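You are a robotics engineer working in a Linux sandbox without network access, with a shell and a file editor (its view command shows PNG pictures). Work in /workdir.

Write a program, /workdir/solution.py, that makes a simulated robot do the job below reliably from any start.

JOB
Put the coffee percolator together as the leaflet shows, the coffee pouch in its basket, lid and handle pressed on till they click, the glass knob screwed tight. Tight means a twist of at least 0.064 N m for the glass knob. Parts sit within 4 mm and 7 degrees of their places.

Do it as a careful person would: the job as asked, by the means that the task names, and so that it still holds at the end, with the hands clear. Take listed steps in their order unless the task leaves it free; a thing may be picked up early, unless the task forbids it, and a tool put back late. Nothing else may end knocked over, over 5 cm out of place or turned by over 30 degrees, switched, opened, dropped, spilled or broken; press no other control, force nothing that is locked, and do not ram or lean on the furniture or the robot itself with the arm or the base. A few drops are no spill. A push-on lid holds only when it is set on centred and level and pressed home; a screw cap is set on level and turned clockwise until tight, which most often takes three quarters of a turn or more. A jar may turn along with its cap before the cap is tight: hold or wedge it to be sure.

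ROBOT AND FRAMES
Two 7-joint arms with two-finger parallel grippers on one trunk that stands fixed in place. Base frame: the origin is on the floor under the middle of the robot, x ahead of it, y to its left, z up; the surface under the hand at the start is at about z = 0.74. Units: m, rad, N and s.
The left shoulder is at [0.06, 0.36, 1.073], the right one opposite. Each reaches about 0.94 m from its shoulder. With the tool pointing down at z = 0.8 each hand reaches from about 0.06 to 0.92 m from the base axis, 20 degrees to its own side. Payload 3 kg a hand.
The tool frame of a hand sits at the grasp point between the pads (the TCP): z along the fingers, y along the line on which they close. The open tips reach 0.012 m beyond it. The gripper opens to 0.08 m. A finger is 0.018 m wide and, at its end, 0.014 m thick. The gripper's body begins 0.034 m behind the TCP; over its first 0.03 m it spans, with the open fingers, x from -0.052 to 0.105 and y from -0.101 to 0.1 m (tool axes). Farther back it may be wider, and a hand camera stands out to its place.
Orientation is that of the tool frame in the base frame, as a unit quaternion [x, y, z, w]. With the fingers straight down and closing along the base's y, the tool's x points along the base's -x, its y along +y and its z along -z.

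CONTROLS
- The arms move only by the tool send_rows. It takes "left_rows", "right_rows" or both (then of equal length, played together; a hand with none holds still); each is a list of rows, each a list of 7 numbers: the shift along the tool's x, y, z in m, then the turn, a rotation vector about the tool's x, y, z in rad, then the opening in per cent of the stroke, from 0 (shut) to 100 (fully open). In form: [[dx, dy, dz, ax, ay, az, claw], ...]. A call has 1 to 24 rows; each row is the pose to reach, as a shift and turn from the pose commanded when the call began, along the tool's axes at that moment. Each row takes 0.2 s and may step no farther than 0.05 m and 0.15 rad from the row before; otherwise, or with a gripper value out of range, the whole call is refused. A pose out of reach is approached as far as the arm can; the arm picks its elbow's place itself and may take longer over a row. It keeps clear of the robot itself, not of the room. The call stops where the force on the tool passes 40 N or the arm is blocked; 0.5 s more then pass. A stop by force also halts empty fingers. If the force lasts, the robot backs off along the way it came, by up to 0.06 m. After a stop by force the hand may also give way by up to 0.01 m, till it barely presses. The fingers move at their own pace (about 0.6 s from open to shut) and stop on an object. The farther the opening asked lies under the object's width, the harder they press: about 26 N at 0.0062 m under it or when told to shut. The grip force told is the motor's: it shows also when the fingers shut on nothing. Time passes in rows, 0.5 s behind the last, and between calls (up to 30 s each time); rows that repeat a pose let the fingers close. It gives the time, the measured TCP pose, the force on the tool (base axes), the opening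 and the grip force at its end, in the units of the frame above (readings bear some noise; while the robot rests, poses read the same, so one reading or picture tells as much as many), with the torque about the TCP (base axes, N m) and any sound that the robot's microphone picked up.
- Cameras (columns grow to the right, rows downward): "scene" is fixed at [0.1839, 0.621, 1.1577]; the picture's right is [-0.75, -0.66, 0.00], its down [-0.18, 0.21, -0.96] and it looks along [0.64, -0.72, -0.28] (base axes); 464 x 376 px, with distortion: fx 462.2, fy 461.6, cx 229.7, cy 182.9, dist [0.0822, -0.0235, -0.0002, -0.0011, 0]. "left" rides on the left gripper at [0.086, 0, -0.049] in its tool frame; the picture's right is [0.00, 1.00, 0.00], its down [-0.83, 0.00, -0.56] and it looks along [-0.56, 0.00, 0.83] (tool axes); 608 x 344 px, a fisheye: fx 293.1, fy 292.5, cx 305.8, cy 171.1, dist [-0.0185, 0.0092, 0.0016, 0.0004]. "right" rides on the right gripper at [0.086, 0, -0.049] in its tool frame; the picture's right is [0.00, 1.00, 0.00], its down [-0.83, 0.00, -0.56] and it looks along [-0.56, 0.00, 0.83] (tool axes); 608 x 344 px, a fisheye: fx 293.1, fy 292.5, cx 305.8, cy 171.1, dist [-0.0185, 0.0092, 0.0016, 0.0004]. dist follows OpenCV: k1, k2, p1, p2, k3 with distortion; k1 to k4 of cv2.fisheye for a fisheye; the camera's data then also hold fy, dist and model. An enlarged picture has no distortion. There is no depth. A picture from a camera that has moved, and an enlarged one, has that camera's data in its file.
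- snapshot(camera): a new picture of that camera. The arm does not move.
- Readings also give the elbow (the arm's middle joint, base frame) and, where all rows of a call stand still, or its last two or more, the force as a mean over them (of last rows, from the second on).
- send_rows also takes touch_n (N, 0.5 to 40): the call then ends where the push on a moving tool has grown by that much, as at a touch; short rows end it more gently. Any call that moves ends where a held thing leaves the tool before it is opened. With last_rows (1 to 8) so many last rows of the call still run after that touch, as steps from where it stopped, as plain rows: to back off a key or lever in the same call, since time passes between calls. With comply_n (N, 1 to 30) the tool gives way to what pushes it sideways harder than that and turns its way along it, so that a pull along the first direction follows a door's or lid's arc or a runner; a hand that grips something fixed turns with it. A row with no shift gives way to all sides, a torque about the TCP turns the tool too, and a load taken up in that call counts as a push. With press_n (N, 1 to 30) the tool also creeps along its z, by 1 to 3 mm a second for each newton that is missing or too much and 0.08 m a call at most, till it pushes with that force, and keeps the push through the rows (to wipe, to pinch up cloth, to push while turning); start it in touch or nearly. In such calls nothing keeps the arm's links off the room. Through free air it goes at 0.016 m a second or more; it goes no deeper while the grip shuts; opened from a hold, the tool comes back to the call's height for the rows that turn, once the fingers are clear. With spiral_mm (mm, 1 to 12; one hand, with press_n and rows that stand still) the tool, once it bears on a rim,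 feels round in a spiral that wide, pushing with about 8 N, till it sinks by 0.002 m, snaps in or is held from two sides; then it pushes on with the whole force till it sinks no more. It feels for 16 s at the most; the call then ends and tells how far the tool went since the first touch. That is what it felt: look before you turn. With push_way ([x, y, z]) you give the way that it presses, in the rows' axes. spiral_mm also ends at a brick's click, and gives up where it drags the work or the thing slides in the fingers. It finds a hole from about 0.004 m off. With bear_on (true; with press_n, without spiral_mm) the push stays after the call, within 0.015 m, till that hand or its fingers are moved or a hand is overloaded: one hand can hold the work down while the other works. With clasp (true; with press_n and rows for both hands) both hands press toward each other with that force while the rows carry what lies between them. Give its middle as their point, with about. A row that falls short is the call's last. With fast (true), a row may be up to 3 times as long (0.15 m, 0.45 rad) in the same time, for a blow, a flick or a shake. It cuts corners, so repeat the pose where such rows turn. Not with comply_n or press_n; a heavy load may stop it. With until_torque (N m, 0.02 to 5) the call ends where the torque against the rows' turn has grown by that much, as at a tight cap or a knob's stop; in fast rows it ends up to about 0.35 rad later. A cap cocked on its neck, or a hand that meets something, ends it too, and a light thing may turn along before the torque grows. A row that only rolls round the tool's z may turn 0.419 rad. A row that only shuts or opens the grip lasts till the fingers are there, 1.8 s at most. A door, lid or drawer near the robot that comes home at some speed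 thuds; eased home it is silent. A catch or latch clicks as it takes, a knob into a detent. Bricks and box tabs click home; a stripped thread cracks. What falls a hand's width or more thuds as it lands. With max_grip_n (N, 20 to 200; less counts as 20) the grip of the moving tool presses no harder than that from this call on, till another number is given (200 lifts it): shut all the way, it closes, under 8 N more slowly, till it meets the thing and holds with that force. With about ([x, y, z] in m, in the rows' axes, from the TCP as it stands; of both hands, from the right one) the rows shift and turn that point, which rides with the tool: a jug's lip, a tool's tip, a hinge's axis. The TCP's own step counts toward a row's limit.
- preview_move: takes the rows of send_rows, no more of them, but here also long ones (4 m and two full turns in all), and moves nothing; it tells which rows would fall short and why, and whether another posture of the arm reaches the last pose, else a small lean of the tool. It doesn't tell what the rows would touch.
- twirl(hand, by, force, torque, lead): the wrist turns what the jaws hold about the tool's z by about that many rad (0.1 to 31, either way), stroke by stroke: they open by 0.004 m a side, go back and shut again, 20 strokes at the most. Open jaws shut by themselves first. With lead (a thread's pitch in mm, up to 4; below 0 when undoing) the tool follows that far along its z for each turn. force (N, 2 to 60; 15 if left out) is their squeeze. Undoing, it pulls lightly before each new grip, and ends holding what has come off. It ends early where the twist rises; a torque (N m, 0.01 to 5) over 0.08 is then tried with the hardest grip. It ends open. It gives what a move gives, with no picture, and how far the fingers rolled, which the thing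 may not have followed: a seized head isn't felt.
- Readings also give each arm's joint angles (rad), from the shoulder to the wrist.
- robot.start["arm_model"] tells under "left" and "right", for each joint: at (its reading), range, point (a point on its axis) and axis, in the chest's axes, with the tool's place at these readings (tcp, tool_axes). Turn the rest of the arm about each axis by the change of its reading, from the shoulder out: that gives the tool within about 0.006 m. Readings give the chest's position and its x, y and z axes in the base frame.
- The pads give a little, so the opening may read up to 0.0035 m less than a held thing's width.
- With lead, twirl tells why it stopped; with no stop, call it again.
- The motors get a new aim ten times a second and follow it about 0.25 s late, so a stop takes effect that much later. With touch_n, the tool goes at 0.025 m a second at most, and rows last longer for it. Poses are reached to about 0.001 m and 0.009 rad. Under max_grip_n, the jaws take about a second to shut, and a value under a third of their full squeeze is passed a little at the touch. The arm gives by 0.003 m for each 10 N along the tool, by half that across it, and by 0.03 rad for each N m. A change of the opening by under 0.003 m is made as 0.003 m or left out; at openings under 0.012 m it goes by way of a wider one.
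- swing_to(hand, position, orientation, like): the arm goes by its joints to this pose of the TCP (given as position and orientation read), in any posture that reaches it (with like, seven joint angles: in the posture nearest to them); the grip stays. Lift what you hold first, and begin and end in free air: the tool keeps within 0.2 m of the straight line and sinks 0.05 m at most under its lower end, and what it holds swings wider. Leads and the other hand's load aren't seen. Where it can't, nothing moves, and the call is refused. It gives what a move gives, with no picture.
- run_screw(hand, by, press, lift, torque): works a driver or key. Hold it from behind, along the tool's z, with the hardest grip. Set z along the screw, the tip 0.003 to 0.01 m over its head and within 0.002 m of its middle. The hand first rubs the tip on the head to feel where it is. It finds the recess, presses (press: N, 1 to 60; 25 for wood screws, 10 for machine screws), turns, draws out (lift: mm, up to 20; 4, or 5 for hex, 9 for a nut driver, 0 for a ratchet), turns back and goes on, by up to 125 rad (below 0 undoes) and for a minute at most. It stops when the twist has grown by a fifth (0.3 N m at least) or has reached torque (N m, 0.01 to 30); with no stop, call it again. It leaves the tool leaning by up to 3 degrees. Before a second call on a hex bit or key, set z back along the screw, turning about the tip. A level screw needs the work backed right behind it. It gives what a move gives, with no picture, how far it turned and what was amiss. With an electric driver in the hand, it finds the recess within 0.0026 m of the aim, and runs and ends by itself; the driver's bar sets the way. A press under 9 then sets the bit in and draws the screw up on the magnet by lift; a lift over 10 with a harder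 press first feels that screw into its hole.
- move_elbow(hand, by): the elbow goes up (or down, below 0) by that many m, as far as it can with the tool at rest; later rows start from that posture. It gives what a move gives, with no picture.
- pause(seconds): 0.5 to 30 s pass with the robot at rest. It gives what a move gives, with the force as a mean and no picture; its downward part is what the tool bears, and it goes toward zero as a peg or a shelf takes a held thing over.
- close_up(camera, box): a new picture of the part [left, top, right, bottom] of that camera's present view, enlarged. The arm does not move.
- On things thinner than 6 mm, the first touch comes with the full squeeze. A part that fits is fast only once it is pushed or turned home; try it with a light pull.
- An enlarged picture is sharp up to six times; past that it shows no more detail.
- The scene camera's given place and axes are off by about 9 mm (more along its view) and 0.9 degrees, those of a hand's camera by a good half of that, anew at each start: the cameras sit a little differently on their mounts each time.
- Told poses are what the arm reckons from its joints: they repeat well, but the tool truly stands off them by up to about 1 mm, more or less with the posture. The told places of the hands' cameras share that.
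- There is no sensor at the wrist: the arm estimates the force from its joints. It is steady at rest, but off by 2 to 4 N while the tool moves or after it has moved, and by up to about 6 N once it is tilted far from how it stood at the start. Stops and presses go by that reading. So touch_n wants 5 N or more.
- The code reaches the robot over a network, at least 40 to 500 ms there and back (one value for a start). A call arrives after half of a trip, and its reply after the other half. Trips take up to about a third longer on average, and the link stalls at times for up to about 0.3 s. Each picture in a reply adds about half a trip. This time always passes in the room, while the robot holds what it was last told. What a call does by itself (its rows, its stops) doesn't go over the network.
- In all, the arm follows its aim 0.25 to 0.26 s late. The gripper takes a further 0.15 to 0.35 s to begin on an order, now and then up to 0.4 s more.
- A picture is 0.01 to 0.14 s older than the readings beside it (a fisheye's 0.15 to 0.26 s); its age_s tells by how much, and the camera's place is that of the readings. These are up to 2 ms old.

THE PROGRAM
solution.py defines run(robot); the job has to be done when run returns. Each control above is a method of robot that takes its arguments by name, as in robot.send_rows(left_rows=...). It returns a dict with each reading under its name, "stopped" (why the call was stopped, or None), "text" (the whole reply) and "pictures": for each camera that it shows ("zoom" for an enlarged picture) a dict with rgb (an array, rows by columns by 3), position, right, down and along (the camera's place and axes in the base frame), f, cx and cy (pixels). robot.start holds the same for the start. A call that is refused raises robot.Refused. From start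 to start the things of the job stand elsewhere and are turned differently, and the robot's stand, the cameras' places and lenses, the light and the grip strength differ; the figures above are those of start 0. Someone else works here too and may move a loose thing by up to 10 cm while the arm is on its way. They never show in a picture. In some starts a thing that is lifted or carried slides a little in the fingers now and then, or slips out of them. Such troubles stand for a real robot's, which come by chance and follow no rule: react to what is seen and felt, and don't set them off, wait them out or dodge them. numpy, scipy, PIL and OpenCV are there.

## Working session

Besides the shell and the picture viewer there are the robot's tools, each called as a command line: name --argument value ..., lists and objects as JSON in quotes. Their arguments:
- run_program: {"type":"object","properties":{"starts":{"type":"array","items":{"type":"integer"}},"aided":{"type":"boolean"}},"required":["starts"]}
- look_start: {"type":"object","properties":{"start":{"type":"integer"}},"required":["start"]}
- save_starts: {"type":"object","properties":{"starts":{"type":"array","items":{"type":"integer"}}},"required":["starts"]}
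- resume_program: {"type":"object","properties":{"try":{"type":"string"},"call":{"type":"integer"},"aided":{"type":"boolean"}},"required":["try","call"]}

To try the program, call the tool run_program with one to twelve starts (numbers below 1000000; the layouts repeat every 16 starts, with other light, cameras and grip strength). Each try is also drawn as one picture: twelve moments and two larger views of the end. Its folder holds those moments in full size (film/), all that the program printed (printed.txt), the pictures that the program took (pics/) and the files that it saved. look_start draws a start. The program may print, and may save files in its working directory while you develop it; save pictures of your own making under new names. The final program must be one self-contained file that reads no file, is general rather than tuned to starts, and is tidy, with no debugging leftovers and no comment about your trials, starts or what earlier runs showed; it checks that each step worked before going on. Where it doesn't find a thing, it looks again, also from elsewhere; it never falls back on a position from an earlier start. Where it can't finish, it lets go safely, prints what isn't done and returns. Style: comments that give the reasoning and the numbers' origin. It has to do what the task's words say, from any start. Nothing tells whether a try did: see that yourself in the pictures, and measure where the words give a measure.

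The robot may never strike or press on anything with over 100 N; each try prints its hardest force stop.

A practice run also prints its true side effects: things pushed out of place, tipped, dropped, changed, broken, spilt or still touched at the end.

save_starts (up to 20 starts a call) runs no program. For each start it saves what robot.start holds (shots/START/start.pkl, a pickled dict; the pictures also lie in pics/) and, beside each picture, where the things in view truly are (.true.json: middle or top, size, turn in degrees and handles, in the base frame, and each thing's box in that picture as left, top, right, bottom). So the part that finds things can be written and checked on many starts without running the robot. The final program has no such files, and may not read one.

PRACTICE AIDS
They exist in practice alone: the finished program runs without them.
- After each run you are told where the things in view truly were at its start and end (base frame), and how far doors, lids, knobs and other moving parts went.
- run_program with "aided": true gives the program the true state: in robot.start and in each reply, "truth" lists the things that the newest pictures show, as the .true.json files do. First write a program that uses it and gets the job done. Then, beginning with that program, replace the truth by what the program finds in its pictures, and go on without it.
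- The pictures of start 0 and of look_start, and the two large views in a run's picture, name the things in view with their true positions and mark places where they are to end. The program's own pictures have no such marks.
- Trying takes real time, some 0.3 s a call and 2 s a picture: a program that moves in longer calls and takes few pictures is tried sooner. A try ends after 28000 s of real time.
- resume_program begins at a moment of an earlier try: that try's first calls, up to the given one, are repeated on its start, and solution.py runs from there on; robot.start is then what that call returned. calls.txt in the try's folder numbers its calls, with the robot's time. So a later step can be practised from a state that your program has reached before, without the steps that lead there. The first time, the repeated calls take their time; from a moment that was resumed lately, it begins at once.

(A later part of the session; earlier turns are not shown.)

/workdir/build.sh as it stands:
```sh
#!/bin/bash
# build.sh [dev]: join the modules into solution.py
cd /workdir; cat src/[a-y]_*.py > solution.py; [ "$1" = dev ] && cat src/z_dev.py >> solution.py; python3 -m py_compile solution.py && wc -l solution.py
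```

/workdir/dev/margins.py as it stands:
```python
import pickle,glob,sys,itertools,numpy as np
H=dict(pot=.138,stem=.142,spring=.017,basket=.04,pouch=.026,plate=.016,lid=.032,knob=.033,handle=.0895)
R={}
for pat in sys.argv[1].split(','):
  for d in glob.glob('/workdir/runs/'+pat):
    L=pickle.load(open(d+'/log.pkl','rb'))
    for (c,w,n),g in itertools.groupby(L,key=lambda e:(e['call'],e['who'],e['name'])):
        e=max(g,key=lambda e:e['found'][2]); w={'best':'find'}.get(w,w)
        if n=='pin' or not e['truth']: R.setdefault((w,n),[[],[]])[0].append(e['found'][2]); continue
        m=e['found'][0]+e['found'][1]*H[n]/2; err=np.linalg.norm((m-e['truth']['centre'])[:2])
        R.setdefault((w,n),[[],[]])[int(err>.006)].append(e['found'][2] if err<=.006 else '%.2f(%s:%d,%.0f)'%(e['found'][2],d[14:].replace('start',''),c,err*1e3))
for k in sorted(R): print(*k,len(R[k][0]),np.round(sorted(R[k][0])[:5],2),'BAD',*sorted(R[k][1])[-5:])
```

run_program --starts '[56,57,58,59,60,61,62,63,64,65,66,67]' --aided true

```text
start 56: the program ran to its end; ended at 1067 s after 479 calls; force stops 0; side effects: none; picture: runs/051_start56/film.png
truly, at the start (base frame, m): percolator pot middle [0.694, -0.003, 0.809], turned -66.0 degrees; pump stem middle [0.793, 0.163, 0.811], turned 123.0 degrees; basket spring middle [0.827, -0.158, 0.749], turned -172.0 degrees; coffee basket middle [0.679, 0.17, 0.76], turned -93.0 degrees; coffee pouch middle [0.841, 0.29, 0.753], turned -142.0 degrees; spreader plate middle [0.629, -0.295, 0.748], turned 71.0 degrees; percolator lid middle [0.796, -0.316, 0.756], turned -66.0 degrees; glass knob middle [0.574, -0.155, 0.756], turned -77.0 degrees; wooden handle middle [0.737, -0.502, 0.753], turned -33.0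 degrees
truly, at the end (base frame, m): percolator pot middle [0.7, 0.003, 0.809], turned -106.0 degrees; pump stem middle [0.7, 0.001, 0.815], turned 158.0 degrees; coffee basket middle [0.7, 0.001, 0.844], turned 15.0 degrees; coffee pouch middle [0.701, 0.002, 0.84], turned -115.0 degrees; spreader plate middle [0.7, 0.001, 0.872], turned -51.0 degrees; percolator lid middle [0.699, 0.001, 0.887], turned 173.0 degrees; glass knob middle [0.699, 0.001, 0.913], turned -26.0 degrees; wooden handle middle [0.676, -0.082, 0.817], turned -105.0 degrees; burner grate middle [0.735, 0.728, 0.965], turned 0.0 degrees; burner cap middle [0.734, 0.728, 0.954], turned 0.0 degrees
truly, parts that move: red gift box left inner wall turns from 90 (shut) to 0 (open) degrees: -0 at the start, -0 to -0 on the way, -0 at the end; red gift box left wall top turns from 90 (shut) to 0 (open) degrees: -0 at the start, -0 to -0 on the way, -0 at the end; red gift box left outer wall turns from 90 (shut) to 0 (open) degrees: -0 at the start, -0 to -0 on the way, -0 at the end; red gift box left back ear turns from 90 (shut) to 0 (open) degrees: 0 at the start, 0 to 0 on the way, 0 at the end; red gift box left front ear turns from 90 (shut) to 0 (open) degrees: -0 at the start, -0 to -0 on the way, -0 at the end; red gift box left lid wing turns from 90 (shut) to 0 (open) degrees: 0 at the start, 0 to 0 on the way, 0 at the end
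Trouble: the spring is not where it was seen.
The percolator is put together.

start 57: the program ran to its end; ended at 1011 s after 516 calls; force stops 0; side effects: none; picture: runs/051_start57/film.png
truly, at the start (base frame, m): percolator pot middle [0.788, 0.045, 0.809], turned -9.0 degrees; pump stem middle [0.828, -0.211, 0.811], turned -37.0 degrees; basket spring middle [0.792, 0.174, 0.749], turned -135.0 degrees; coffee basket middle [0.717, 0.289, 0.76], turned -127.0 degrees; coffee pouch middle [0.622, 0.029, 0.753], turned -172.0 degrees; spreader plate middle [0.617, -0.071, 0.748], turned -87.0 degrees; percolator lid middle [0.67, -0.409, 0.756], turned 93.0 degrees; glass knob middle [0.794, -0.382, 0.756], turned -103.0 degrees; wooden handle middle [0.697, -0.196, 0.753], turned 131.0 degrees
truly, at the end (base frame, m): percolator pot middle [0.649, 0.094, 0.809], turned -83.0 degrees; pump stem middle [0.649, 0.091, 0.815], turned 171.0 degrees; basket spring middle [0.649, 0.09, 0.815], turned 172.0 degrees; coffee basket middle [0.65, 0.09, 0.844], turned -55.0 degrees; coffee pouch middle [0.649, 0.09, 0.84], turned -63.0 degrees; spreader plate middle [0.65, 0.09, 0.872], turned 28.0 degrees; percolator lid middle [0.65, 0.091, 0.887], turned -46.0 degrees; glass knob middle [0.65, 0.091, 0.913], turned -125.0 degrees; wooden handle middle [0.66, 0.006, 0.817], turned -107.0 degrees; burner grate middle [0.735, 0.728, 0.965], turned 0.0 degrees; burner cap middle [0.734, 0.728, 0.954], turned 0.0 degrees
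truly, parts that move: red gift box left inner wall turns from 90 (shut) to 0 (open) degrees: -0 at the start, -0 to -0 on the way, -0 at the end; red gift box left wall top turns from 90 (shut) to 0 (open) degrees: -0 at the start, -0 to -0 on the way, -0 at the end; red gift box left outer wall turns from 90 (shut) to 0 (open) degrees: -0 at the start, -0 to -0 on the way, -0 at the end; red gift box left front ear turns from 90 (shut) to 0 (open) degrees: -0 at the start, -0 to -0 on the way, -0 at the end; red gift box left back ear turns from 90 (shut) to 0 (open) degrees: 0 at the start, 0 to 0 on the way, 0 at the end
The percolator is put together.

start 58: the program ran to its end; ended at 916 s after 490 calls; force stops 0; side effects: none; picture: runs/051_start58/film.png
truly, at the start (base frame, m): percolator pot middle [0.77, -0.089, 0.809], turned -21.0 degrees; pump stem middle [0.667, 0.201, 0.811], turned 175.0 degrees; basket spring middle [0.796, 0.277, 0.749], turned -8.0 degrees; coffee basket middle [0.595, 0.006, 0.76], turned -7.0 degrees; coffee pouch middle [0.774, 0.165, 0.753], turned -74.0 degrees; spreader plate middle [0.601, -0.358, 0.748], turned 35.0 degrees; percolator lid middle [0.741, -0.312, 0.756], turned 13.0 degrees; glass knob middle [0.706, -0.439, 0.756], turned 26.0 degrees; wooden handle middle [0.843, -0.36, 0.753], turned -71.0 degrees
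truly, at the end (base frame, m): percolator pot middle [0.645, 0.001, 0.809], turned -101.0 degrees; pump stem middle [0.645, -0.001, 0.815], turned 170.0 degrees; basket spring middle [0.645, 0.0, 0.815], turned -23.0 degrees; coffee basket middle [0.645, 0.0, 0.844], turned 66.0 degrees; coffee pouch middle [0.646, 0.0, 0.84], turned -77.0 degrees; spreader plate middle [0.645, 0.0, 0.872], turned -132.0 degrees; percolator lid middle [0.645, -0.001, 0.887], turned -112.0 degrees; glass knob middle [0.645, -0.001, 0.913], turned 118.0 degrees; wooden handle middle [0.629, -0.085, 0.817], turned -105.0 degrees; burner grate middle [0.735, 0.728, 0.965], turned 0.0 degrees
truly, parts that move: red gift box left inner wall turns from 90 (shut) to 0 (open) degrees: -0 at the start, -0 to -0 on the way, -0 at the end; red gift box left wall top turns from 90 (shut) to 0 (open) degrees: -0 at the start, -0 to -0 on the way, -0 at the end; red gift box left outer wall turns from 90 (shut) to 0 (open) degrees: -0 at the start, -0 to -0 on the way, -0 at the end; red gift box left back ear turns from 90 (shut) to 0 (open) degrees: 0 at the start, 0 to 0 on the way, 0 at the end; red gift box left front ear turns from 90 (shut) to 0 (open) degrees: -0 at the start, -0 to -0 on the way, -0 at the end; red gift box left lid wing turns from 90 (shut) to 0 (open) degrees: 0 at the start, 0 to 0 on the way, 0 at the end
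The percolator is put together.

start 59: the program ran to its end; ended at 964 s after 479 calls; force stops 0; side effects: none; picture: runs/051_start59/film.png
truly, at the start (base frame, m): percolator pot middle [0.777, -0.155, 0.809], turned -9.0 degrees; pump stem middle [0.851, 0.008, 0.811], turned -28.0 degrees; basket spring middle [0.74, -0.023, 0.749], turned -3.0 degrees; coffee basket middle [0.695, 0.085, 0.76], turned -8.0 degrees; coffee pouch middle [0.706, 0.256, 0.753], turned 151.0 degrees; spreader plate middle [0.571, -0.196, 0.748], turned -48.0 degrees; percolator lid middle [0.733, -0.318, 0.756], turned -154.0 degrees; glass knob middle [0.861, -0.426, 0.756], turned 158.0 degrees; wooden handle middle [0.695, -0.451, 0.753], turned -102.0 degrees
truly, at the end (base frame, m): percolator pot middle [0.6, -0.013, 0.809], turned -87.0 degrees; pump stem middle [0.601, -0.016, 0.815], turned -72.0 degrees; basket spring middle [0.601, -0.016, 0.815], turned 121.0 degrees; coffee basket middle [0.601, -0.016, 0.844], turned 69.0 degrees; coffee pouch middle [0.601, -0.015, 0.84], turned 154.0 degrees; spreader plate middle [0.601, -0.015, 0.872], turned 143.0 degrees; percolator lid middle [0.6, -0.015, 0.887], turned 52.0 degrees; glass knob middle [0.6, -0.015, 0.913], turned -109.0 degrees; wooden handle middle [0.604, -0.101, 0.817], turned -104.0 degrees; burner grate middle [0.735, 0.728, 0.965], turned 0.0 degrees; burner cap middle [0.734, 0.728, 0.954], turned 0.0 degrees
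truly, parts that move: red gift box left inner wall turns from 90 (shut) to 0 (open) degrees: -0 at the start, -0 to -0 on the way, -0 at the end; red gift box left wall top turns from 90 (shut) to 0 (open) degrees: -0 at the start, -0 to -0 on the way, -0 at the end; red gift box left back ear turns from 90 (shut) to 0 (open) degrees: 0 at the start, 0 to 0 on the way, 0 at the end; red gift box left lid wing turns from 90 (shut) to 0 (open) degrees: 0 at the start, 0 to 0 on the way, 0 at the end; red gift box left outer wall turns from 90 (shut) to 0 (open) degrees: -0 at the start, -0 to -0 on the way, -0 at the end; red gift box left front ear turns from 90 (shut) to 0 (open) degrees: -0 at the start, -0 to -0 on the way, -0 at the end
Trouble: the right camera's views of the pot differ by 9 mm.
The percolator is put together.

start 60: the program ran to its end; ended at 886 s after 432 calls; force stops 0; side effects: none; picture: runs/051_start60/film.png
truly, at the start (base frame, m): percolator pot middle [0.688, -0.04, 0.809], turned -155.0 degrees; pump stem middle [0.595, 0.155, 0.811], turned -50.0 degrees; basket spring middle [0.626, 0.231, 0.749], turned 160.0 degrees; coffee basket middle [0.758, 0.133, 0.76], turned 94.0 degrees; coffee pouch middle [0.635, 0.335, 0.753], turned -78.0 degrees; spreader plate middle [0.609, -0.261, 0.748], turned -60.0 degrees; percolator lid middle [0.742, -0.259, 0.756], turned 8.0 degrees; glass knob middle [0.828, -0.348, 0.756], turned -91.0 degrees; wooden handle middle [0.571, -0.377, 0.753], turned -91.0 degrees
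truly, at the end (base frame, m): percolator pot middle [0.694, -0.031, 0.809], turned -104.0 degrees; pump stem middle [0.693, -0.033, 0.815], turned 154.0 degrees; basket spring middle [0.693, -0.032, 0.815], turned -62.0 degrees; coffee basket middle [0.692, -0.033, 0.844], turned -125.0 degrees; coffee pouch middle [0.691, -0.032, 0.84], turned 93.0 degrees; spreader plate middle [0.693, -0.033, 0.872], turned -156.0 degrees; percolator lid middle [0.693, -0.033, 0.887], turned -27.0 degrees; glass knob middle [0.693, -0.033, 0.913], turned 135.0 degrees; wooden handle middle [0.673, -0.116, 0.817], turned -107.0 degrees; burner grate middle [0.735, 0.728, 0.965], turned 0.0 degrees; burner cap middle [0.734, 0.728, 0.954], turned 0.0 degrees
truly, parts that move: red gift box left inner wall turns from 90 (shut) to 0 (open) degrees: -0 at the start, -0 to -0 on the way, -0 at the end; red gift box left wall top turns from 90 (shut) to 0 (open) degrees: -0 at the start, -0 to -0 on the way, -0 at the end
The percolator is put together.

start 61: the program ran to its end; ended at 799 s after 450 calls; force stops 0; side effects: none; picture: runs/051_start61/film.png
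truly, at the start (base frame, m): percolator pot middle [0.741, -0.049, 0.809], turned 119.0 degrees; pump stem middle [0.751, 0.122, 0.811], turned 140.0 degrees; basket spring middle [0.629, 0.168, 0.749], turned -16.0 degrees; coffee basket middle [0.687, 0.298, 0.76], turned -138.0 degrees; coffee pouch middle [0.872, 0.16, 0.753], turned -165.0 degrees; spreader plate middle [0.642, -0.35, 0.748], turned 174.0 degrees; percolator lid middle [0.797, -0.258, 0.756], turned 176.0 degrees; glass knob middle [0.582, -0.098, 0.756], turned -134.0 degrees; wooden handle middle [0.752, -0.383, 0.753], turned -6.0 degrees
truly, at the end (base frame, m): percolator pot middle [0.668, 0.031, 0.809], turned -86.0 degrees; pump stem middle [0.668, 0.028, 0.815], turned -8.0 degrees; basket spring middle [0.667, 0.028, 0.815], turned -92.0 degrees; coffee basket middle [0.667, 0.028, 0.844], turned 91.0 degrees; coffee pouch middle [0.665, 0.028, 0.84], turned 42.0 degrees; spreader plate middle [0.667, 0.028, 0.872], turned -112.0 degrees; percolator lid middle [0.668, 0.029, 0.887], turned -102.0 degrees; glass knob middle [0.668, 0.029, 0.913], turned 19.0 degrees; wooden handle middle [0.674, -0.057, 0.817], turned -106.0 degrees; burner grate middle [0.735, 0.728, 0.965], turned 0.0 degrees; burner cap middle [0.734, 0.728, 0.954], turned 0.0 degrees
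truly, parts that move: red gift box left inner wall turns from 90 (shut) to 0 (open) degrees: -0 at the start, -0 to -0 on the way, -0 at the end; red gift box left wall top turns from 90 (shut) to 0 (open) degrees: -0 at the start, -0 to -0 on the way, -0 at the end; red gift box left back ear turns from 90 (shut) to 0 (open) degrees: 0 at the start, 0 to 0 on the way, 0 at the end; red gift box left outer wall turns from 90 (shut) to 0 (open) degrees: -0 at the start, -0 to -0 on the way, -0 at the end
The percolator is put together.

start 62: the program ran to its end; ended at 866 s after 471 calls; force stops 0; side effects: none; picture: runs/051_start62/film.png
truly, at the start (base frame, m): percolator pot middle [0.765, -0.029, 0.809], turned -72.0 degrees; pump stem middle [0.606, -0.149, 0.811], turned -22.0 degrees; basket spring middle [0.845, 0.28, 0.749], turned 140.0 degrees; coffee basket middle [0.67, 0.211, 0.76], turned -153.0 degrees; coffee pouch middle [0.808, 0.178, 0.753], turned -161.0 degrees; spreader plate middle [0.707, -0.311, 0.748], turned 41.0 degrees; percolator lid middle [0.837, -0.339, 0.756], turned -90.0 degrees; glass knob middle [0.697, -0.46, 0.756], turned 6.0 degrees; wooden handle middle [0.796, -0.426, 0.753], turned -36.0 degrees
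truly, at the end (base frame, m): percolator pot middle [0.653, 0.029, 0.809], turned -103.0 degrees; pump stem middle [0.653, 0.025, 0.815], turned -108.0 degrees; basket spring middle [0.652, 0.026, 0.815], turned -179.0 degrees; coffee basket middle [0.653, 0.025, 0.844], turned -132.0 degrees; coffee pouch middle [0.653, 0.024, 0.84], turned -126.0 degrees; spreader plate middle [0.653, 0.026, 0.872], turned -59.0 degrees; percolator lid middle [0.653, 0.026, 0.887], turned -173.0 degrees; glass knob middle [0.653, 0.026, 0.913], turned 39.0 degrees; wooden handle middle [0.633, -0.057, 0.817], turned -105.0 degrees; burner grate middle [0.735, 0.728, 0.965], turned 0.0 degrees
truly, parts that move: red gift box left inner wall turns from 90 (shut) to 0 (open) degrees: -0 at the start, -0 to -0 on the way, -0 at the end; red gift box left wall top turns from 90 (shut) to 0 (open) degrees: -0 at the start, -0 to -0 on the way, -0 at the end; red gift box left outer wall turns from 90 (shut) to 0 (open) degrees: -0 at the start, -0 to -0 on the way, -0 at the end; red gift box left back ear turns from 90 (shut) to 0 (open) degrees: 0 at the start, 0 to 0 on the way, 0 at the end; red gift box left front ear turns from 90 (shut) to 0 (open) degrees: -0 at the start, -0 to -0 on the way, -0 at the end; red gift box left lid wing turns from 90 (shut) to 0 (open) degrees: 0 at the start, 0 to 0 on the way, 0 at the end
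The percolator is put together.

start 63: the program ran to its end; ended at 1111 s after 557 calls; force stops 0; side effects: none; picture: runs/051_start63/film.png
truly, at the start (base frame, m): percolator pot middle [0.658, -0.363, 0.809], turned 75.0 degrees; pump stem middle [0.792, 0.07, 0.811], turned -55.0 degrees; basket spring middle [0.719, -0.024, 0.749], turned 48.0 degrees; coffee basket middle [0.597, 0.127, 0.76], turned -150.0 degrees; coffee pouch middle [0.648, 0.255, 0.753], turned 82.0 degrees; spreader plate middle [0.823, -0.296, 0.748], turned -110.0 degrees; percolator lid middle [0.83, -0.447, 0.756], turned -37.0 degrees; glass knob middle [0.737, -0.117, 0.756], turned -11.0 degrees; wooden handle middle [0.855, -0.029, 0.753], turned -143.0 degrees
truly, at the end (base frame, m): percolator pot middle [0.647, 0.001, 0.809], turned -95.0 degrees; pump stem middle [0.647, -0.002, 0.815], turned -154.0 degrees; basket spring middle [0.648, -0.001, 0.815], turned 46.0 degrees; coffee basket middle [0.648, -0.002, 0.844], turned -174.0 degrees; coffee pouch middle [0.648, -0.002, 0.84], turned -16.0 degrees; spreader plate middle [0.647, -0.001, 0.872], turned 22.0 degrees; percolator lid middle [0.647, -0.001, 0.887], turned 85.0 degrees; glass knob middle [0.647, -0.001, 0.913], turned -151.0 degrees; wooden handle middle [0.639, -0.087, 0.817], turned -127.0 degrees; burner grate middle [0.735, 0.678, 0.965], turned 0.0 degrees; burner cap middle [0.734, 0.678, 0.954], turned 0.0 degrees
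truly, parts that move: red gift box left inner wall turns from 90 (shut) to 0 (open) degrees: -0 at the start, -0 to -0 on the way, -0 at the end; red gift box left wall top turns from 90 (shut) to 0 (open) degrees: -0 at the start, -0 to -0 on the way, -0 at the end; red gift box left back ear turns from 90 (shut) to 0 (open) degrees: 0 at the start, 0 to 0 on the way, 0 at the end
Trouble: the left camera's views of the pot differ by 7 mm.
The percolator is put together.

start 64: the program ran to its end; ended at 942 s after 451 calls; force stops 0; side effects: none; picture: runs/051_start64/film.png
truly, at the start (base frame, m): percolator pot middle [0.68, -0.021, 0.809], turned 46.0 degrees; pump stem middle [0.736, 0.21, 0.811], turned 137.0 degrees; basket spring middle [0.709, 0.136, 0.749], turned 103.0 degrees; coffee basket middle [0.864, 0.112, 0.76], turned -179.0 degrees; coffee pouch middle [0.848, 0.255, 0.753], turned 118.0 degrees; spreader plate middle [0.619, -0.358, 0.748], turned 165.0 degrees; percolator lid middle [0.758, -0.317, 0.756], turned -27.0 degrees; glass knob middle [0.704, -0.452, 0.756], turned 92.0 degrees; wooden handle middle [0.854, -0.064, 0.753], turned 90.0 degrees
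truly, at the end (base frame, m): percolator pot middle [0.687, -0.016, 0.809], turned -105.0 degrees; pump stem middle [0.687, -0.019, 0.815], turned 72.0 degrees; basket spring middle [0.687, -0.02, 0.815], turned 94.0 degrees; coffee basket middle [0.687, -0.019, 0.844], turned 36.0 degrees; coffee pouch middle [0.687, -0.02, 0.84], turned 44.0 degrees; spreader plate middle [0.687, -0.019, 0.872], turned -66.0 degrees; percolator lid middle [0.687, -0.018, 0.887], turned 96.0 degrees; glass knob middle [0.687, -0.018, 0.913], turned -8.0 degrees; wooden handle middle [0.664, -0.101, 0.817], turned -128.0 degrees; burner grate middle [0.735, 0.728, 0.965], turned 0.0 degrees; burner cap middle [0.734, 0.728, 0.954], turned 0.0 degrees
truly, parts that move: red gift box left inner wall turns from 90 (shut) to 0 (open) degrees: -0 at the start, -0 to -0 on the way, -0 at the end; red gift box left wall top turns from 90 (shut) to 0 (open) degrees: -0 at the start, -0 to -0 on the way, -0 at the end; red gift box left outer wall turns from 90 (shut) to 0 (open) degrees: -0 at the start, -0 to -0 on the way, -0 at the end; red gift box left back ear turns from 90 (shut) to 0 (open) degrees: 0 at the start, 0 to 0 on the way, 0 at the end; red gift box left front ear turns from 90 (shut) to 0 (open) degrees: -0 at the start, -0 to -0 on the way, -0 at the end; red gift box left lid wing turns from 90 (shut) to 0 (open) degrees: 0 at the start, 0 to 0 on the way, 0 at the end
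The percolator is put together.

start 65: the program ran to its end; ended at 930 s after 502 calls; force stops 0; side effects: none; picture: runs/051_start65/film.png
truly, at the start (base frame, m): percolator pot middle [0.771, -0.012, 0.809], turned -47.0 degrees; pump stem middle [0.598, 0.026, 0.811], turned -23.0 degrees; basket spring middle [0.733, 0.147, 0.749], turned -54.0 degrees; coffee basket middle [0.619, 0.191, 0.76], turned 45.0 degrees; coffee pouch middle [0.847, 0.199, 0.753], turned 144.0 degrees; spreader plate middle [0.721, -0.269, 0.748], turned 118.0 degrees; percolator lid middle [0.902, -0.393, 0.756], turned 2.0 degrees; glass knob middle [0.736, -0.395, 0.756], turned 19.0 degrees; wooden handle middle [0.618, -0.224, 0.753], turned 80.0 degrees
truly, at the end (base frame, m): percolator pot middle [0.703, -0.05, 0.809], turned -124.0 degrees; pump stem middle [0.702, -0.051, 0.815], turned 54.0 degrees; basket spring middle [0.702, -0.051, 0.815], turned 5.0 degrees; coffee basket middle [0.703, -0.051, 0.844], turned 119.0 degrees; coffee pouch middle [0.704, -0.052, 0.84], turned 151.0 degrees; spreader plate middle [0.702, -0.051, 0.872], turned -17.0 degrees; percolator lid middle [0.702, -0.051, 0.887], turned -173.0 degrees; glass knob middle [0.702, -0.051, 0.913], turned -11.0 degrees; wooden handle middle [0.654, -0.123, 0.817], turned -106.0 degrees; burner grate middle [0.735, 0.728, 0.965], turned 0.0 degrees; burner cap middle [0.734, 0.728, 0.954], turned 0.0 degrees
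truly, parts that move: red gift box left inner wall turns from 90 (shut) to 0 (open) degrees: -0 at the start, -0 to -0 on the way, -0 at the end; red gift box left lid wing turns from 90 (shut) to 0 (open) degrees: 0 at the start, 0 to 0 on the way, 0 at the end; red gift box left wall top turns from 90 (shut) to 0 (open) degrees: -0 at the start, -0 to -0 on the way, -0 at the end; red gift box left back ear turns from 90 (shut) to 0 (open) degrees: 0 at the start, 0 to 0 on the way, 0 at the end; red gift box left outer wall turns from 90 (shut) to 0 (open) degrees: -0 at the start, -0 to -0 on the way, -0 at the end
Trouble: the right camera's views of the pot differ by 6 mm.
The percolator is put together.

start 66: the program ran to its end; ended at 1160 s after 599 calls; force stops 0; side effects: none; picture: runs/051_start66/film.png
truly, at the start (base frame, m): percolator pot middle [0.695, -0.063, 0.809], turned -7.0 degrees; pump stem middle [0.767, 0.091, 0.811], turned -100.0 degrees; basket spring middle [0.845, -0.007, 0.749], turned -70.0 degrees; coffee basket middle [0.691, 0.241, 0.76], turned -136.0 degrees; coffee pouch middle [0.606, 0.067, 0.753], turned -77.0 degrees; spreader plate middle [0.807, -0.446, 0.748], turned 122.0 degrees; percolator lid middle [0.812, -0.249, 0.756], turned 86.0 degrees; glass knob middle [0.712, -0.261, 0.756], turned 53.0 degrees; wooden handle middle [0.616, -0.388, 0.753], turned -23.0 degrees
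truly, at the end (base frame, m): percolator pot middle [0.652, -0.083, 0.809], turned -85.0 degrees; pump stem middle [0.652, -0.086, 0.815], turned -103.0 degrees; basket spring middle [0.652, -0.086, 0.815], turned 72.0 degrees; coffee basket middle [0.652, -0.086, 0.844], turned -136.0 degrees; coffee pouch middle [0.652, -0.086, 0.84], turned 14.0 degrees; spreader plate middle [0.653, -0.086, 0.872], turned -15.0 degrees; percolator lid middle [0.652, -0.085, 0.887], turned -54.0 degrees; glass knob middle [0.652, -0.085, 0.913], turned 141.0 degrees; wooden handle middle [0.66, -0.171, 0.817], turned -107.0 degrees; burner grate middle [0.735, 0.728, 0.965], turned 0.0 degrees; burner cap middle [0.734, 0.728, 0.954], turned 0.0 degrees
truly, parts that move: red gift box left inner wall turns from 90 (shut) to 0 (open) degrees: -0 at the start, -0 to -0 on the way, -0 at the end; red gift box left wall top turns from 90 (shut) to 0 (open) degrees: -0 at the start, -0 to -0 on the way, -0 at the end; red gift box left back ear turns from 90 (shut) to 0 (open) degrees: 0 at the start, 0 to 0 on the way, 0 at the end; red gift box left lid wing turns from 90 (shut) to 0 (open) degrees: 0 at the start, 0 to 0 on the way, 0 at the end; red gift box left outer wall turns from 90 (shut) to 0 (open) degrees: -0 at the start, -0 to -0 on the way, -0 at the end; red gift box left front ear turns from 90 (shut) to 0 (open) degrees: -0 at the start, -0 to -0 on the way, -0 at the end
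Trouble: the fingers shut on 0 mm, which isn't the spring.
The percolator is put together.

start 67: the program ran to its end; ended at 848 s after 475 calls; force stops 0; side effects: none; picture: runs/051_start67/film.png
truly, at the start (base frame, m): percolator pot middle [0.779, 0.019, 0.809], turned 57.0 degrees; pump stem middle [0.604, -0.047, 0.811], turned 18.0 degrees; basket spring middle [0.625, 0.034, 0.749], turned -47.0 degrees; coffee basket middle [0.629, 0.247, 0.76], turned -44.0 degrees; coffee pouch middle [0.795, 0.218, 0.753], turned 143.0 degrees; spreader plate middle [0.705, -0.161, 0.748], turned -9.0 degrees; percolator lid middle [0.762, -0.299, 0.756], turned -98.0 degrees; glass knob middle [0.896, -0.346, 0.756], turned 52.0 degrees; wooden handle middle [0.707, -0.429, 0.753], turned -19.0 degrees
truly, at the end (base frame, m): percolator pot middle [0.705, -0.015, 0.809], turned -104.0 degrees; pump stem middle [0.705, -0.017, 0.815], turned 77.0 degrees; basket spring middle [0.706, -0.017, 0.815], turned -28.0 degrees; coffee basket middle [0.706, -0.016, 0.844], turned -53.0 degrees; coffee pouch middle [0.705, -0.016, 0.84], turned 72.0 degrees; spreader plate middle [0.705, -0.017, 0.872], turned 11.0 degrees; percolator lid middle [0.704, -0.017, 0.887], turned 18.0 degrees; glass knob middle [0.704, -0.017, 0.913], turned -66.0 degrees; wooden handle middle [0.684, -0.101, 0.817], turned -103.0 degrees; burner grate middle [0.735, 0.728, 0.965], turned 0.0 degrees; burner cap middle [0.734, 0.728, 0.954], turned 0.0 degrees
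truly, parts that move: red gift box left inner wall turns from 90 (shut) to 0 (open) degrees: -0 at the start, -0 to -0 on the way, -0 at the end; red gift box left wall top turns from 90 (shut) to 0 (open) degrees: -0 at the start, -0 to -0 on the way, -0 at the end; red gift box left outer wall turns from 90 (shut) to 0 (open) degrees: -0 at the start, -0 to -0 on the way, -0 at the end; red gift box left back ear turns from 90 (shut) to 0 (open) degrees: 0 at the start, 0 to 0 on the way, 0 at the end; red gift box left front ear turns from 90 (shut) to 0 (open) degrees: -0 at the start, -0 to -0 on the way, -0 at the end
The percolator is put together.
```

```bash
cd /workdir && for s in 56 57 58 59 60 61 62 63 64 65 66 67; do echo -n "$s snaps $(grep -c snap runs/051_start$s/dev.txt) thuds $(grep -c thud runs/051_start$s/dev.txt) WRONG $(grep -c WRONG runs/051_start$s/dev.txt); "; done; echo; grep FINAL runs/051_start56/dev.txt; for s in 56 59 63 65 66; do echo "#### $s"; grep -B4 -A4 Trouble runs/051_start$s/dev.txt | grep -v swing | cut -c1-260; done
```

```text
56 snaps 2 thuds 0 WRONG 0; 57 snaps 2 thuds 0 WRONG 0; 58 snaps 2 thuds 0 WRONG 0; 59 snaps 2 thuds 0 WRONG 0; 60 snaps 2 thuds 0 WRONG 0; 61 snaps 2 thuds 0 WRONG 0; 62 snaps 2 thuds 0 WRONG 0; 63 snaps 2 thuds 0 WRONG 0; 64 snaps 2 thuds 0 WRONG 0; 65 snaps 2 thuds 0 WRONG 0; 66 snaps 2 thuds 0 WRONG 0; 67 snaps 2 thuds 0 WRONG 0; 
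[479 1067s] FINAL pot [0.7, 0.003, 0.809] t0 stem [0.7, 0.001, 0.815] t0 spring [0.7, 0.001, 0.815] t0 basket [0.7, 0.001, 0.844] t0 pouch [0.701, 0.002, 0.84] t0 plate [0.7, 0.001, 0.872] t0 lid [0.699, 0.001, 0.887] t0 knob [0.699, 0.001, 0.913] t0 handle [0.676, -0.082, 0.817] t0
#### 56
[135 315s]   see best spring m0.32 at [ 0.7869 -0.1423  0.7475] moved [-12.9  15.   -0. ] lean 1.2 err [ 24.5 101.4  -1.5] tilt 0
[135 315s]   see best spring m0.32 at [ 0.7853 -0.1531  0.7479] moved [-10.2   3.    0.3] lean 2.3 err [27.3 89.4 -1.5] tilt 0
[135 315s]   see best spring m0.34 at [ 0.778  -0.1556  0.7475] moved [-13.4   1.7   0. ] lean 0.1 err [24.2 88.  -1.5] tilt 0
[135 315s]   see best spring m0.30 at [ 0.78   -0.1659  0.7477] moved [-8.2 -5.5  0.2] lean 1.7 err [29.3 80.8 -1.5] tilt 0
[135 315s] Trouble: the spring is not where it was seen.
[155 367s]   pot yaw -64 -66.0
[155 367s] survey 4 front 0.532 yaw -64 pot 0.95 (0.696,-0.005) lid 1.44 (0.796,-0.317) bas 1.14 (0.679,0.171) pou 1.11 (0.842,0.290) pla 1.26 (0.629,-0.297) kno 1.19 (0.575,-0.157) han 1.02 (0.739,-0.503) spr 0.84 (0.758,-0.251)
#### 59
[21 44s]   pot yaw -6 -9.0
[21 44s] survey 4 front 0.529 yaw -6 pot 0.88 (0.775,-0.154) lid 1.46 (0.729,-0.318) bas 1.17 (0.696,0.075) ste 1.08 (0.855,-0.001) pou 0.88 (0.707,0.247) pla 1.36 (0.566,-0.196) kno 1.47 (0.857,-0.423) han 1.22 (0.692,-0.451) spr 0.74 (0.735,-0.021)
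[42 89s] Trouble: the right camera's views of the pot differ by 9 mm.
[62 135s]   pot yaw -8 -10.0
[62 135s] survey 4 front 0.529 yaw -8 pot 0.75 (0.677,-0.177) lid 1.46 (0.729,-0.317) bas 1.22 (0.695,0.075) ste 1.02 (0.855,-0.001) pou 0.89 (0.707,0.247) pla 1.29 (0.564,-0.195) kno 1.46 (0.857,-0.423) han 1.21 (0.692,-0.451) spr 0.97 (0.744,-0.039)
#### 63
[51 110s]   settled in 1 [-0.15  0.62  0.4 ] [ 0.1 -0.6 -3.9]
[52 112s]   send r {'touch_n': 8} [ 0.5971 -0.131   0.8685] F [-0.3, 0.8, -0.5] w 0.0031 
[54 114s] set down at [ 0.5965 -0.1313  0.9177]
[79 163s] Trouble: the left camera's views of the pot differ by 7 mm.
[99 210s]   pot yaw 78 78.0
[99 210s] survey 4 front 0.531 yaw 78 pot 0.88 (0.633,-0.098) lid 1.40 (0.831,-0.446) bas 0.74 (0.595,0.123) ste 1.00 (0.793,0.072) pou 0.81 (0.643,0.248) pla 1.32 (0.824,-0.294) kno 1.33 (0.737,-0.116) han 0.95 (0.856,-0.027) spr 0.84 (0.715,-0.022)
#### 65
[21 40s]   pot yaw -46 -47.0
[21 40s] survey 4 front 0.527 yaw -46 pot 0.96 (0.769,-0.016) lid 1.11 (0.898,-0.390) bas 1.08 (0.615,0.189) ste 1.19 (0.594,0.024) pou 0.95 (0.844,0.195) pla 1.27 (0.718,-0.267) kno 1.28 (0.731,-0.393) han 1.21 (0.615,-0.220) spr 0.98 (0.730,0.146)
[43 85s] Trouble: the right camera's views of the pot differ by 6 mm.
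[63 128s]   pot yaw -50 -49.0
[63 128s] survey 4 front 0.528 yaw -50 pot 0.95 (0.771,0.077) lid 1.10 (0.898,-0.390) bas 1.09 (0.616,0.190) ste 1.20 (0.594,0.024) pou 0.99 (0.845,0.197) pla 1.28 (0.718,-0.267) kno 1.26 (0.731,-0.393) han 1.24 (0.615,-0.220) spr 0.72 (0.729,0.144)
#### 66
[138 271s]   see best spring m0.94 at [ 0.8432 -0.0059  0.74  ] moved [-1.8  0.9 -0. ] lean 0.0 err [-1.8  1.1 -0.5] tilt 0
[139 272s]   settled in 1 [ 0.02 -0.3  -0.48] [ 0.1 -1.5  1.5]
[140 275s]   send l {'touch_n': 8} [ 0.8433 -0.0056  0.7578] F [0.2, 1.2, 1.0] w 0.0305 
[141 276s]   send l {'max_grip_n': 200} [ 0.8434 -0.0055  0.7576] F [0.2, 1.2, 0.8] w 0.0 
[141 276s] Trouble: the fingers shut on 0 mm, which isn't the spring.
[162 321s]   pot yaw -10 -9.0
[162 321s] survey 4 front 0.531 yaw -10 pot 1.01 (0.660,-0.092) lid 1.32 (0.813,-0.250) bas 1.07 (0.690,0.240) pou 0.90 (0.605,0.068) pla 1.30 (0.808,-0.447) kno 1.32 (0.712,-0.262) han 1.35 (0.617,-0.389) spr 0.97 (0.867,-0.055)
```

```bash
cd /workdir && for r in 021 026 030 040 051; do echo "== $r"; for d in runs/${r}_start*; do echo -n "${d##*start}:$(grep -cE 'Trouble.*(not in the fingers|left the tool|askew)' $d/dev.txt) "; done; echo; done; cp -r src dev/src_051; python3 dev/margins.py '051_*' | head -40
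```

```text
== 021
0:0 1:0 2:0 3:0 4:6 5:0 
== 026
10:0 11:0 12:0 13:0 14:0 15:1 3:0 4:0 6:3 7:0 8:2 9:0 
== 030
32:0 33:1 34:0 35:0 36:0 37:0 39:0 40:0 41:2 43:2 45:0 47:0 
== 040
16:1 18:1 22:1 32:0 38:0 42:1 44:1 46:2 49:0 51:0 53:0 55:0 
== 051
56:0 57:0 58:0 59:0 60:0 61:0 62:0 63:0 64:0 65:0 66:0 67:0 
aim stem 48 [0.69 0.73 0.75 0.75 0.8 ] BAD
find basket 13 [0.45 0.52 0.52 0.54 0.54] BAD
find handle 16 [0.71 0.74 0.76 0.76 0.78] BAD
find knob 15 [0.93 0.93 0.93 0.96 0.96] BAD
find lid 13 [0.79 0.79 0.8  0.81 0.81] BAD
find plate 12 [0.49 0.54 0.56 0.57 0.58] BAD
find pouch 15 [0.69 0.73 0.74 0.74 0.74] BAD
find spring 18 [0.91 0.91 0.91 0.92 0.93] BAD 0.34(051_56:135,91)
find stem 13 [0.72 0.79 0.8  0.8  0.8 ] BAD
find_pin pin 12 [0.74 0.76 0.79 0.8  0.82] BAD
find_pot lid 134 [0.65 0.66 0.66 0.66 0.66] BAD
find_pot pot 149 [0.64 0.68 0.69 0.72 0.73] BAD
is_seated basket 12 [0.85 0.88 0.89 0.89 0.89] BAD
is_seated handle 12 [0.76 0.77 0.81 0.81 0.82] BAD
is_seated knob 12 [0.96 0.97 0.97 0.97 0.97] BAD
is_seated lid 12 [0.76 0.79 0.8  0.8  0.81] BAD
is_seated plate 12 [0.9  0.9  0.93 0.95 0.95] BAD
is_seated pouch 12 [0.87 0.88 0.89 0.89 0.9 ] BAD
is_seated spring 12 [0.93 0.93 0.93 0.94 0.94] BAD
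is_seated stem 12 [0.9  0.91 0.92 0.92 0.93] BAD
measure_load basket 12 [0.78 0.81 0.82 0.83 0.83] BAD
measure_load handle 12 [0.88 0.89 0.89 0.9  0.91] BAD
measure_load knob 12 [0.73 0.74 0.81 0.82 0.86] BAD
measure_load lid 12 [0.63 0.73 0.74 0.74 0.75] BAD
measure_load plate 12 [0.71 0.72 0.73 0.74 0.75] BAD
measure_load pouch 12 [0.57 0.62 0.62 0.63 0.63] BAD
measure_load spring 12 [0.85 0.89 0.91 0.91 0.92] BAD
measure_load stem 12 [0.72 0.74 0.78 0.79 0.8 ] BAD
screw knob 72 [0.8  0.86 0.86 0.86 0.92] BAD
```

```bash
cd /workdir && ./build.sh && grep -c "_say\|truth" solution.py; cp solution.py dev/solution_052.py
```

```text
1749 solution.py
0
```

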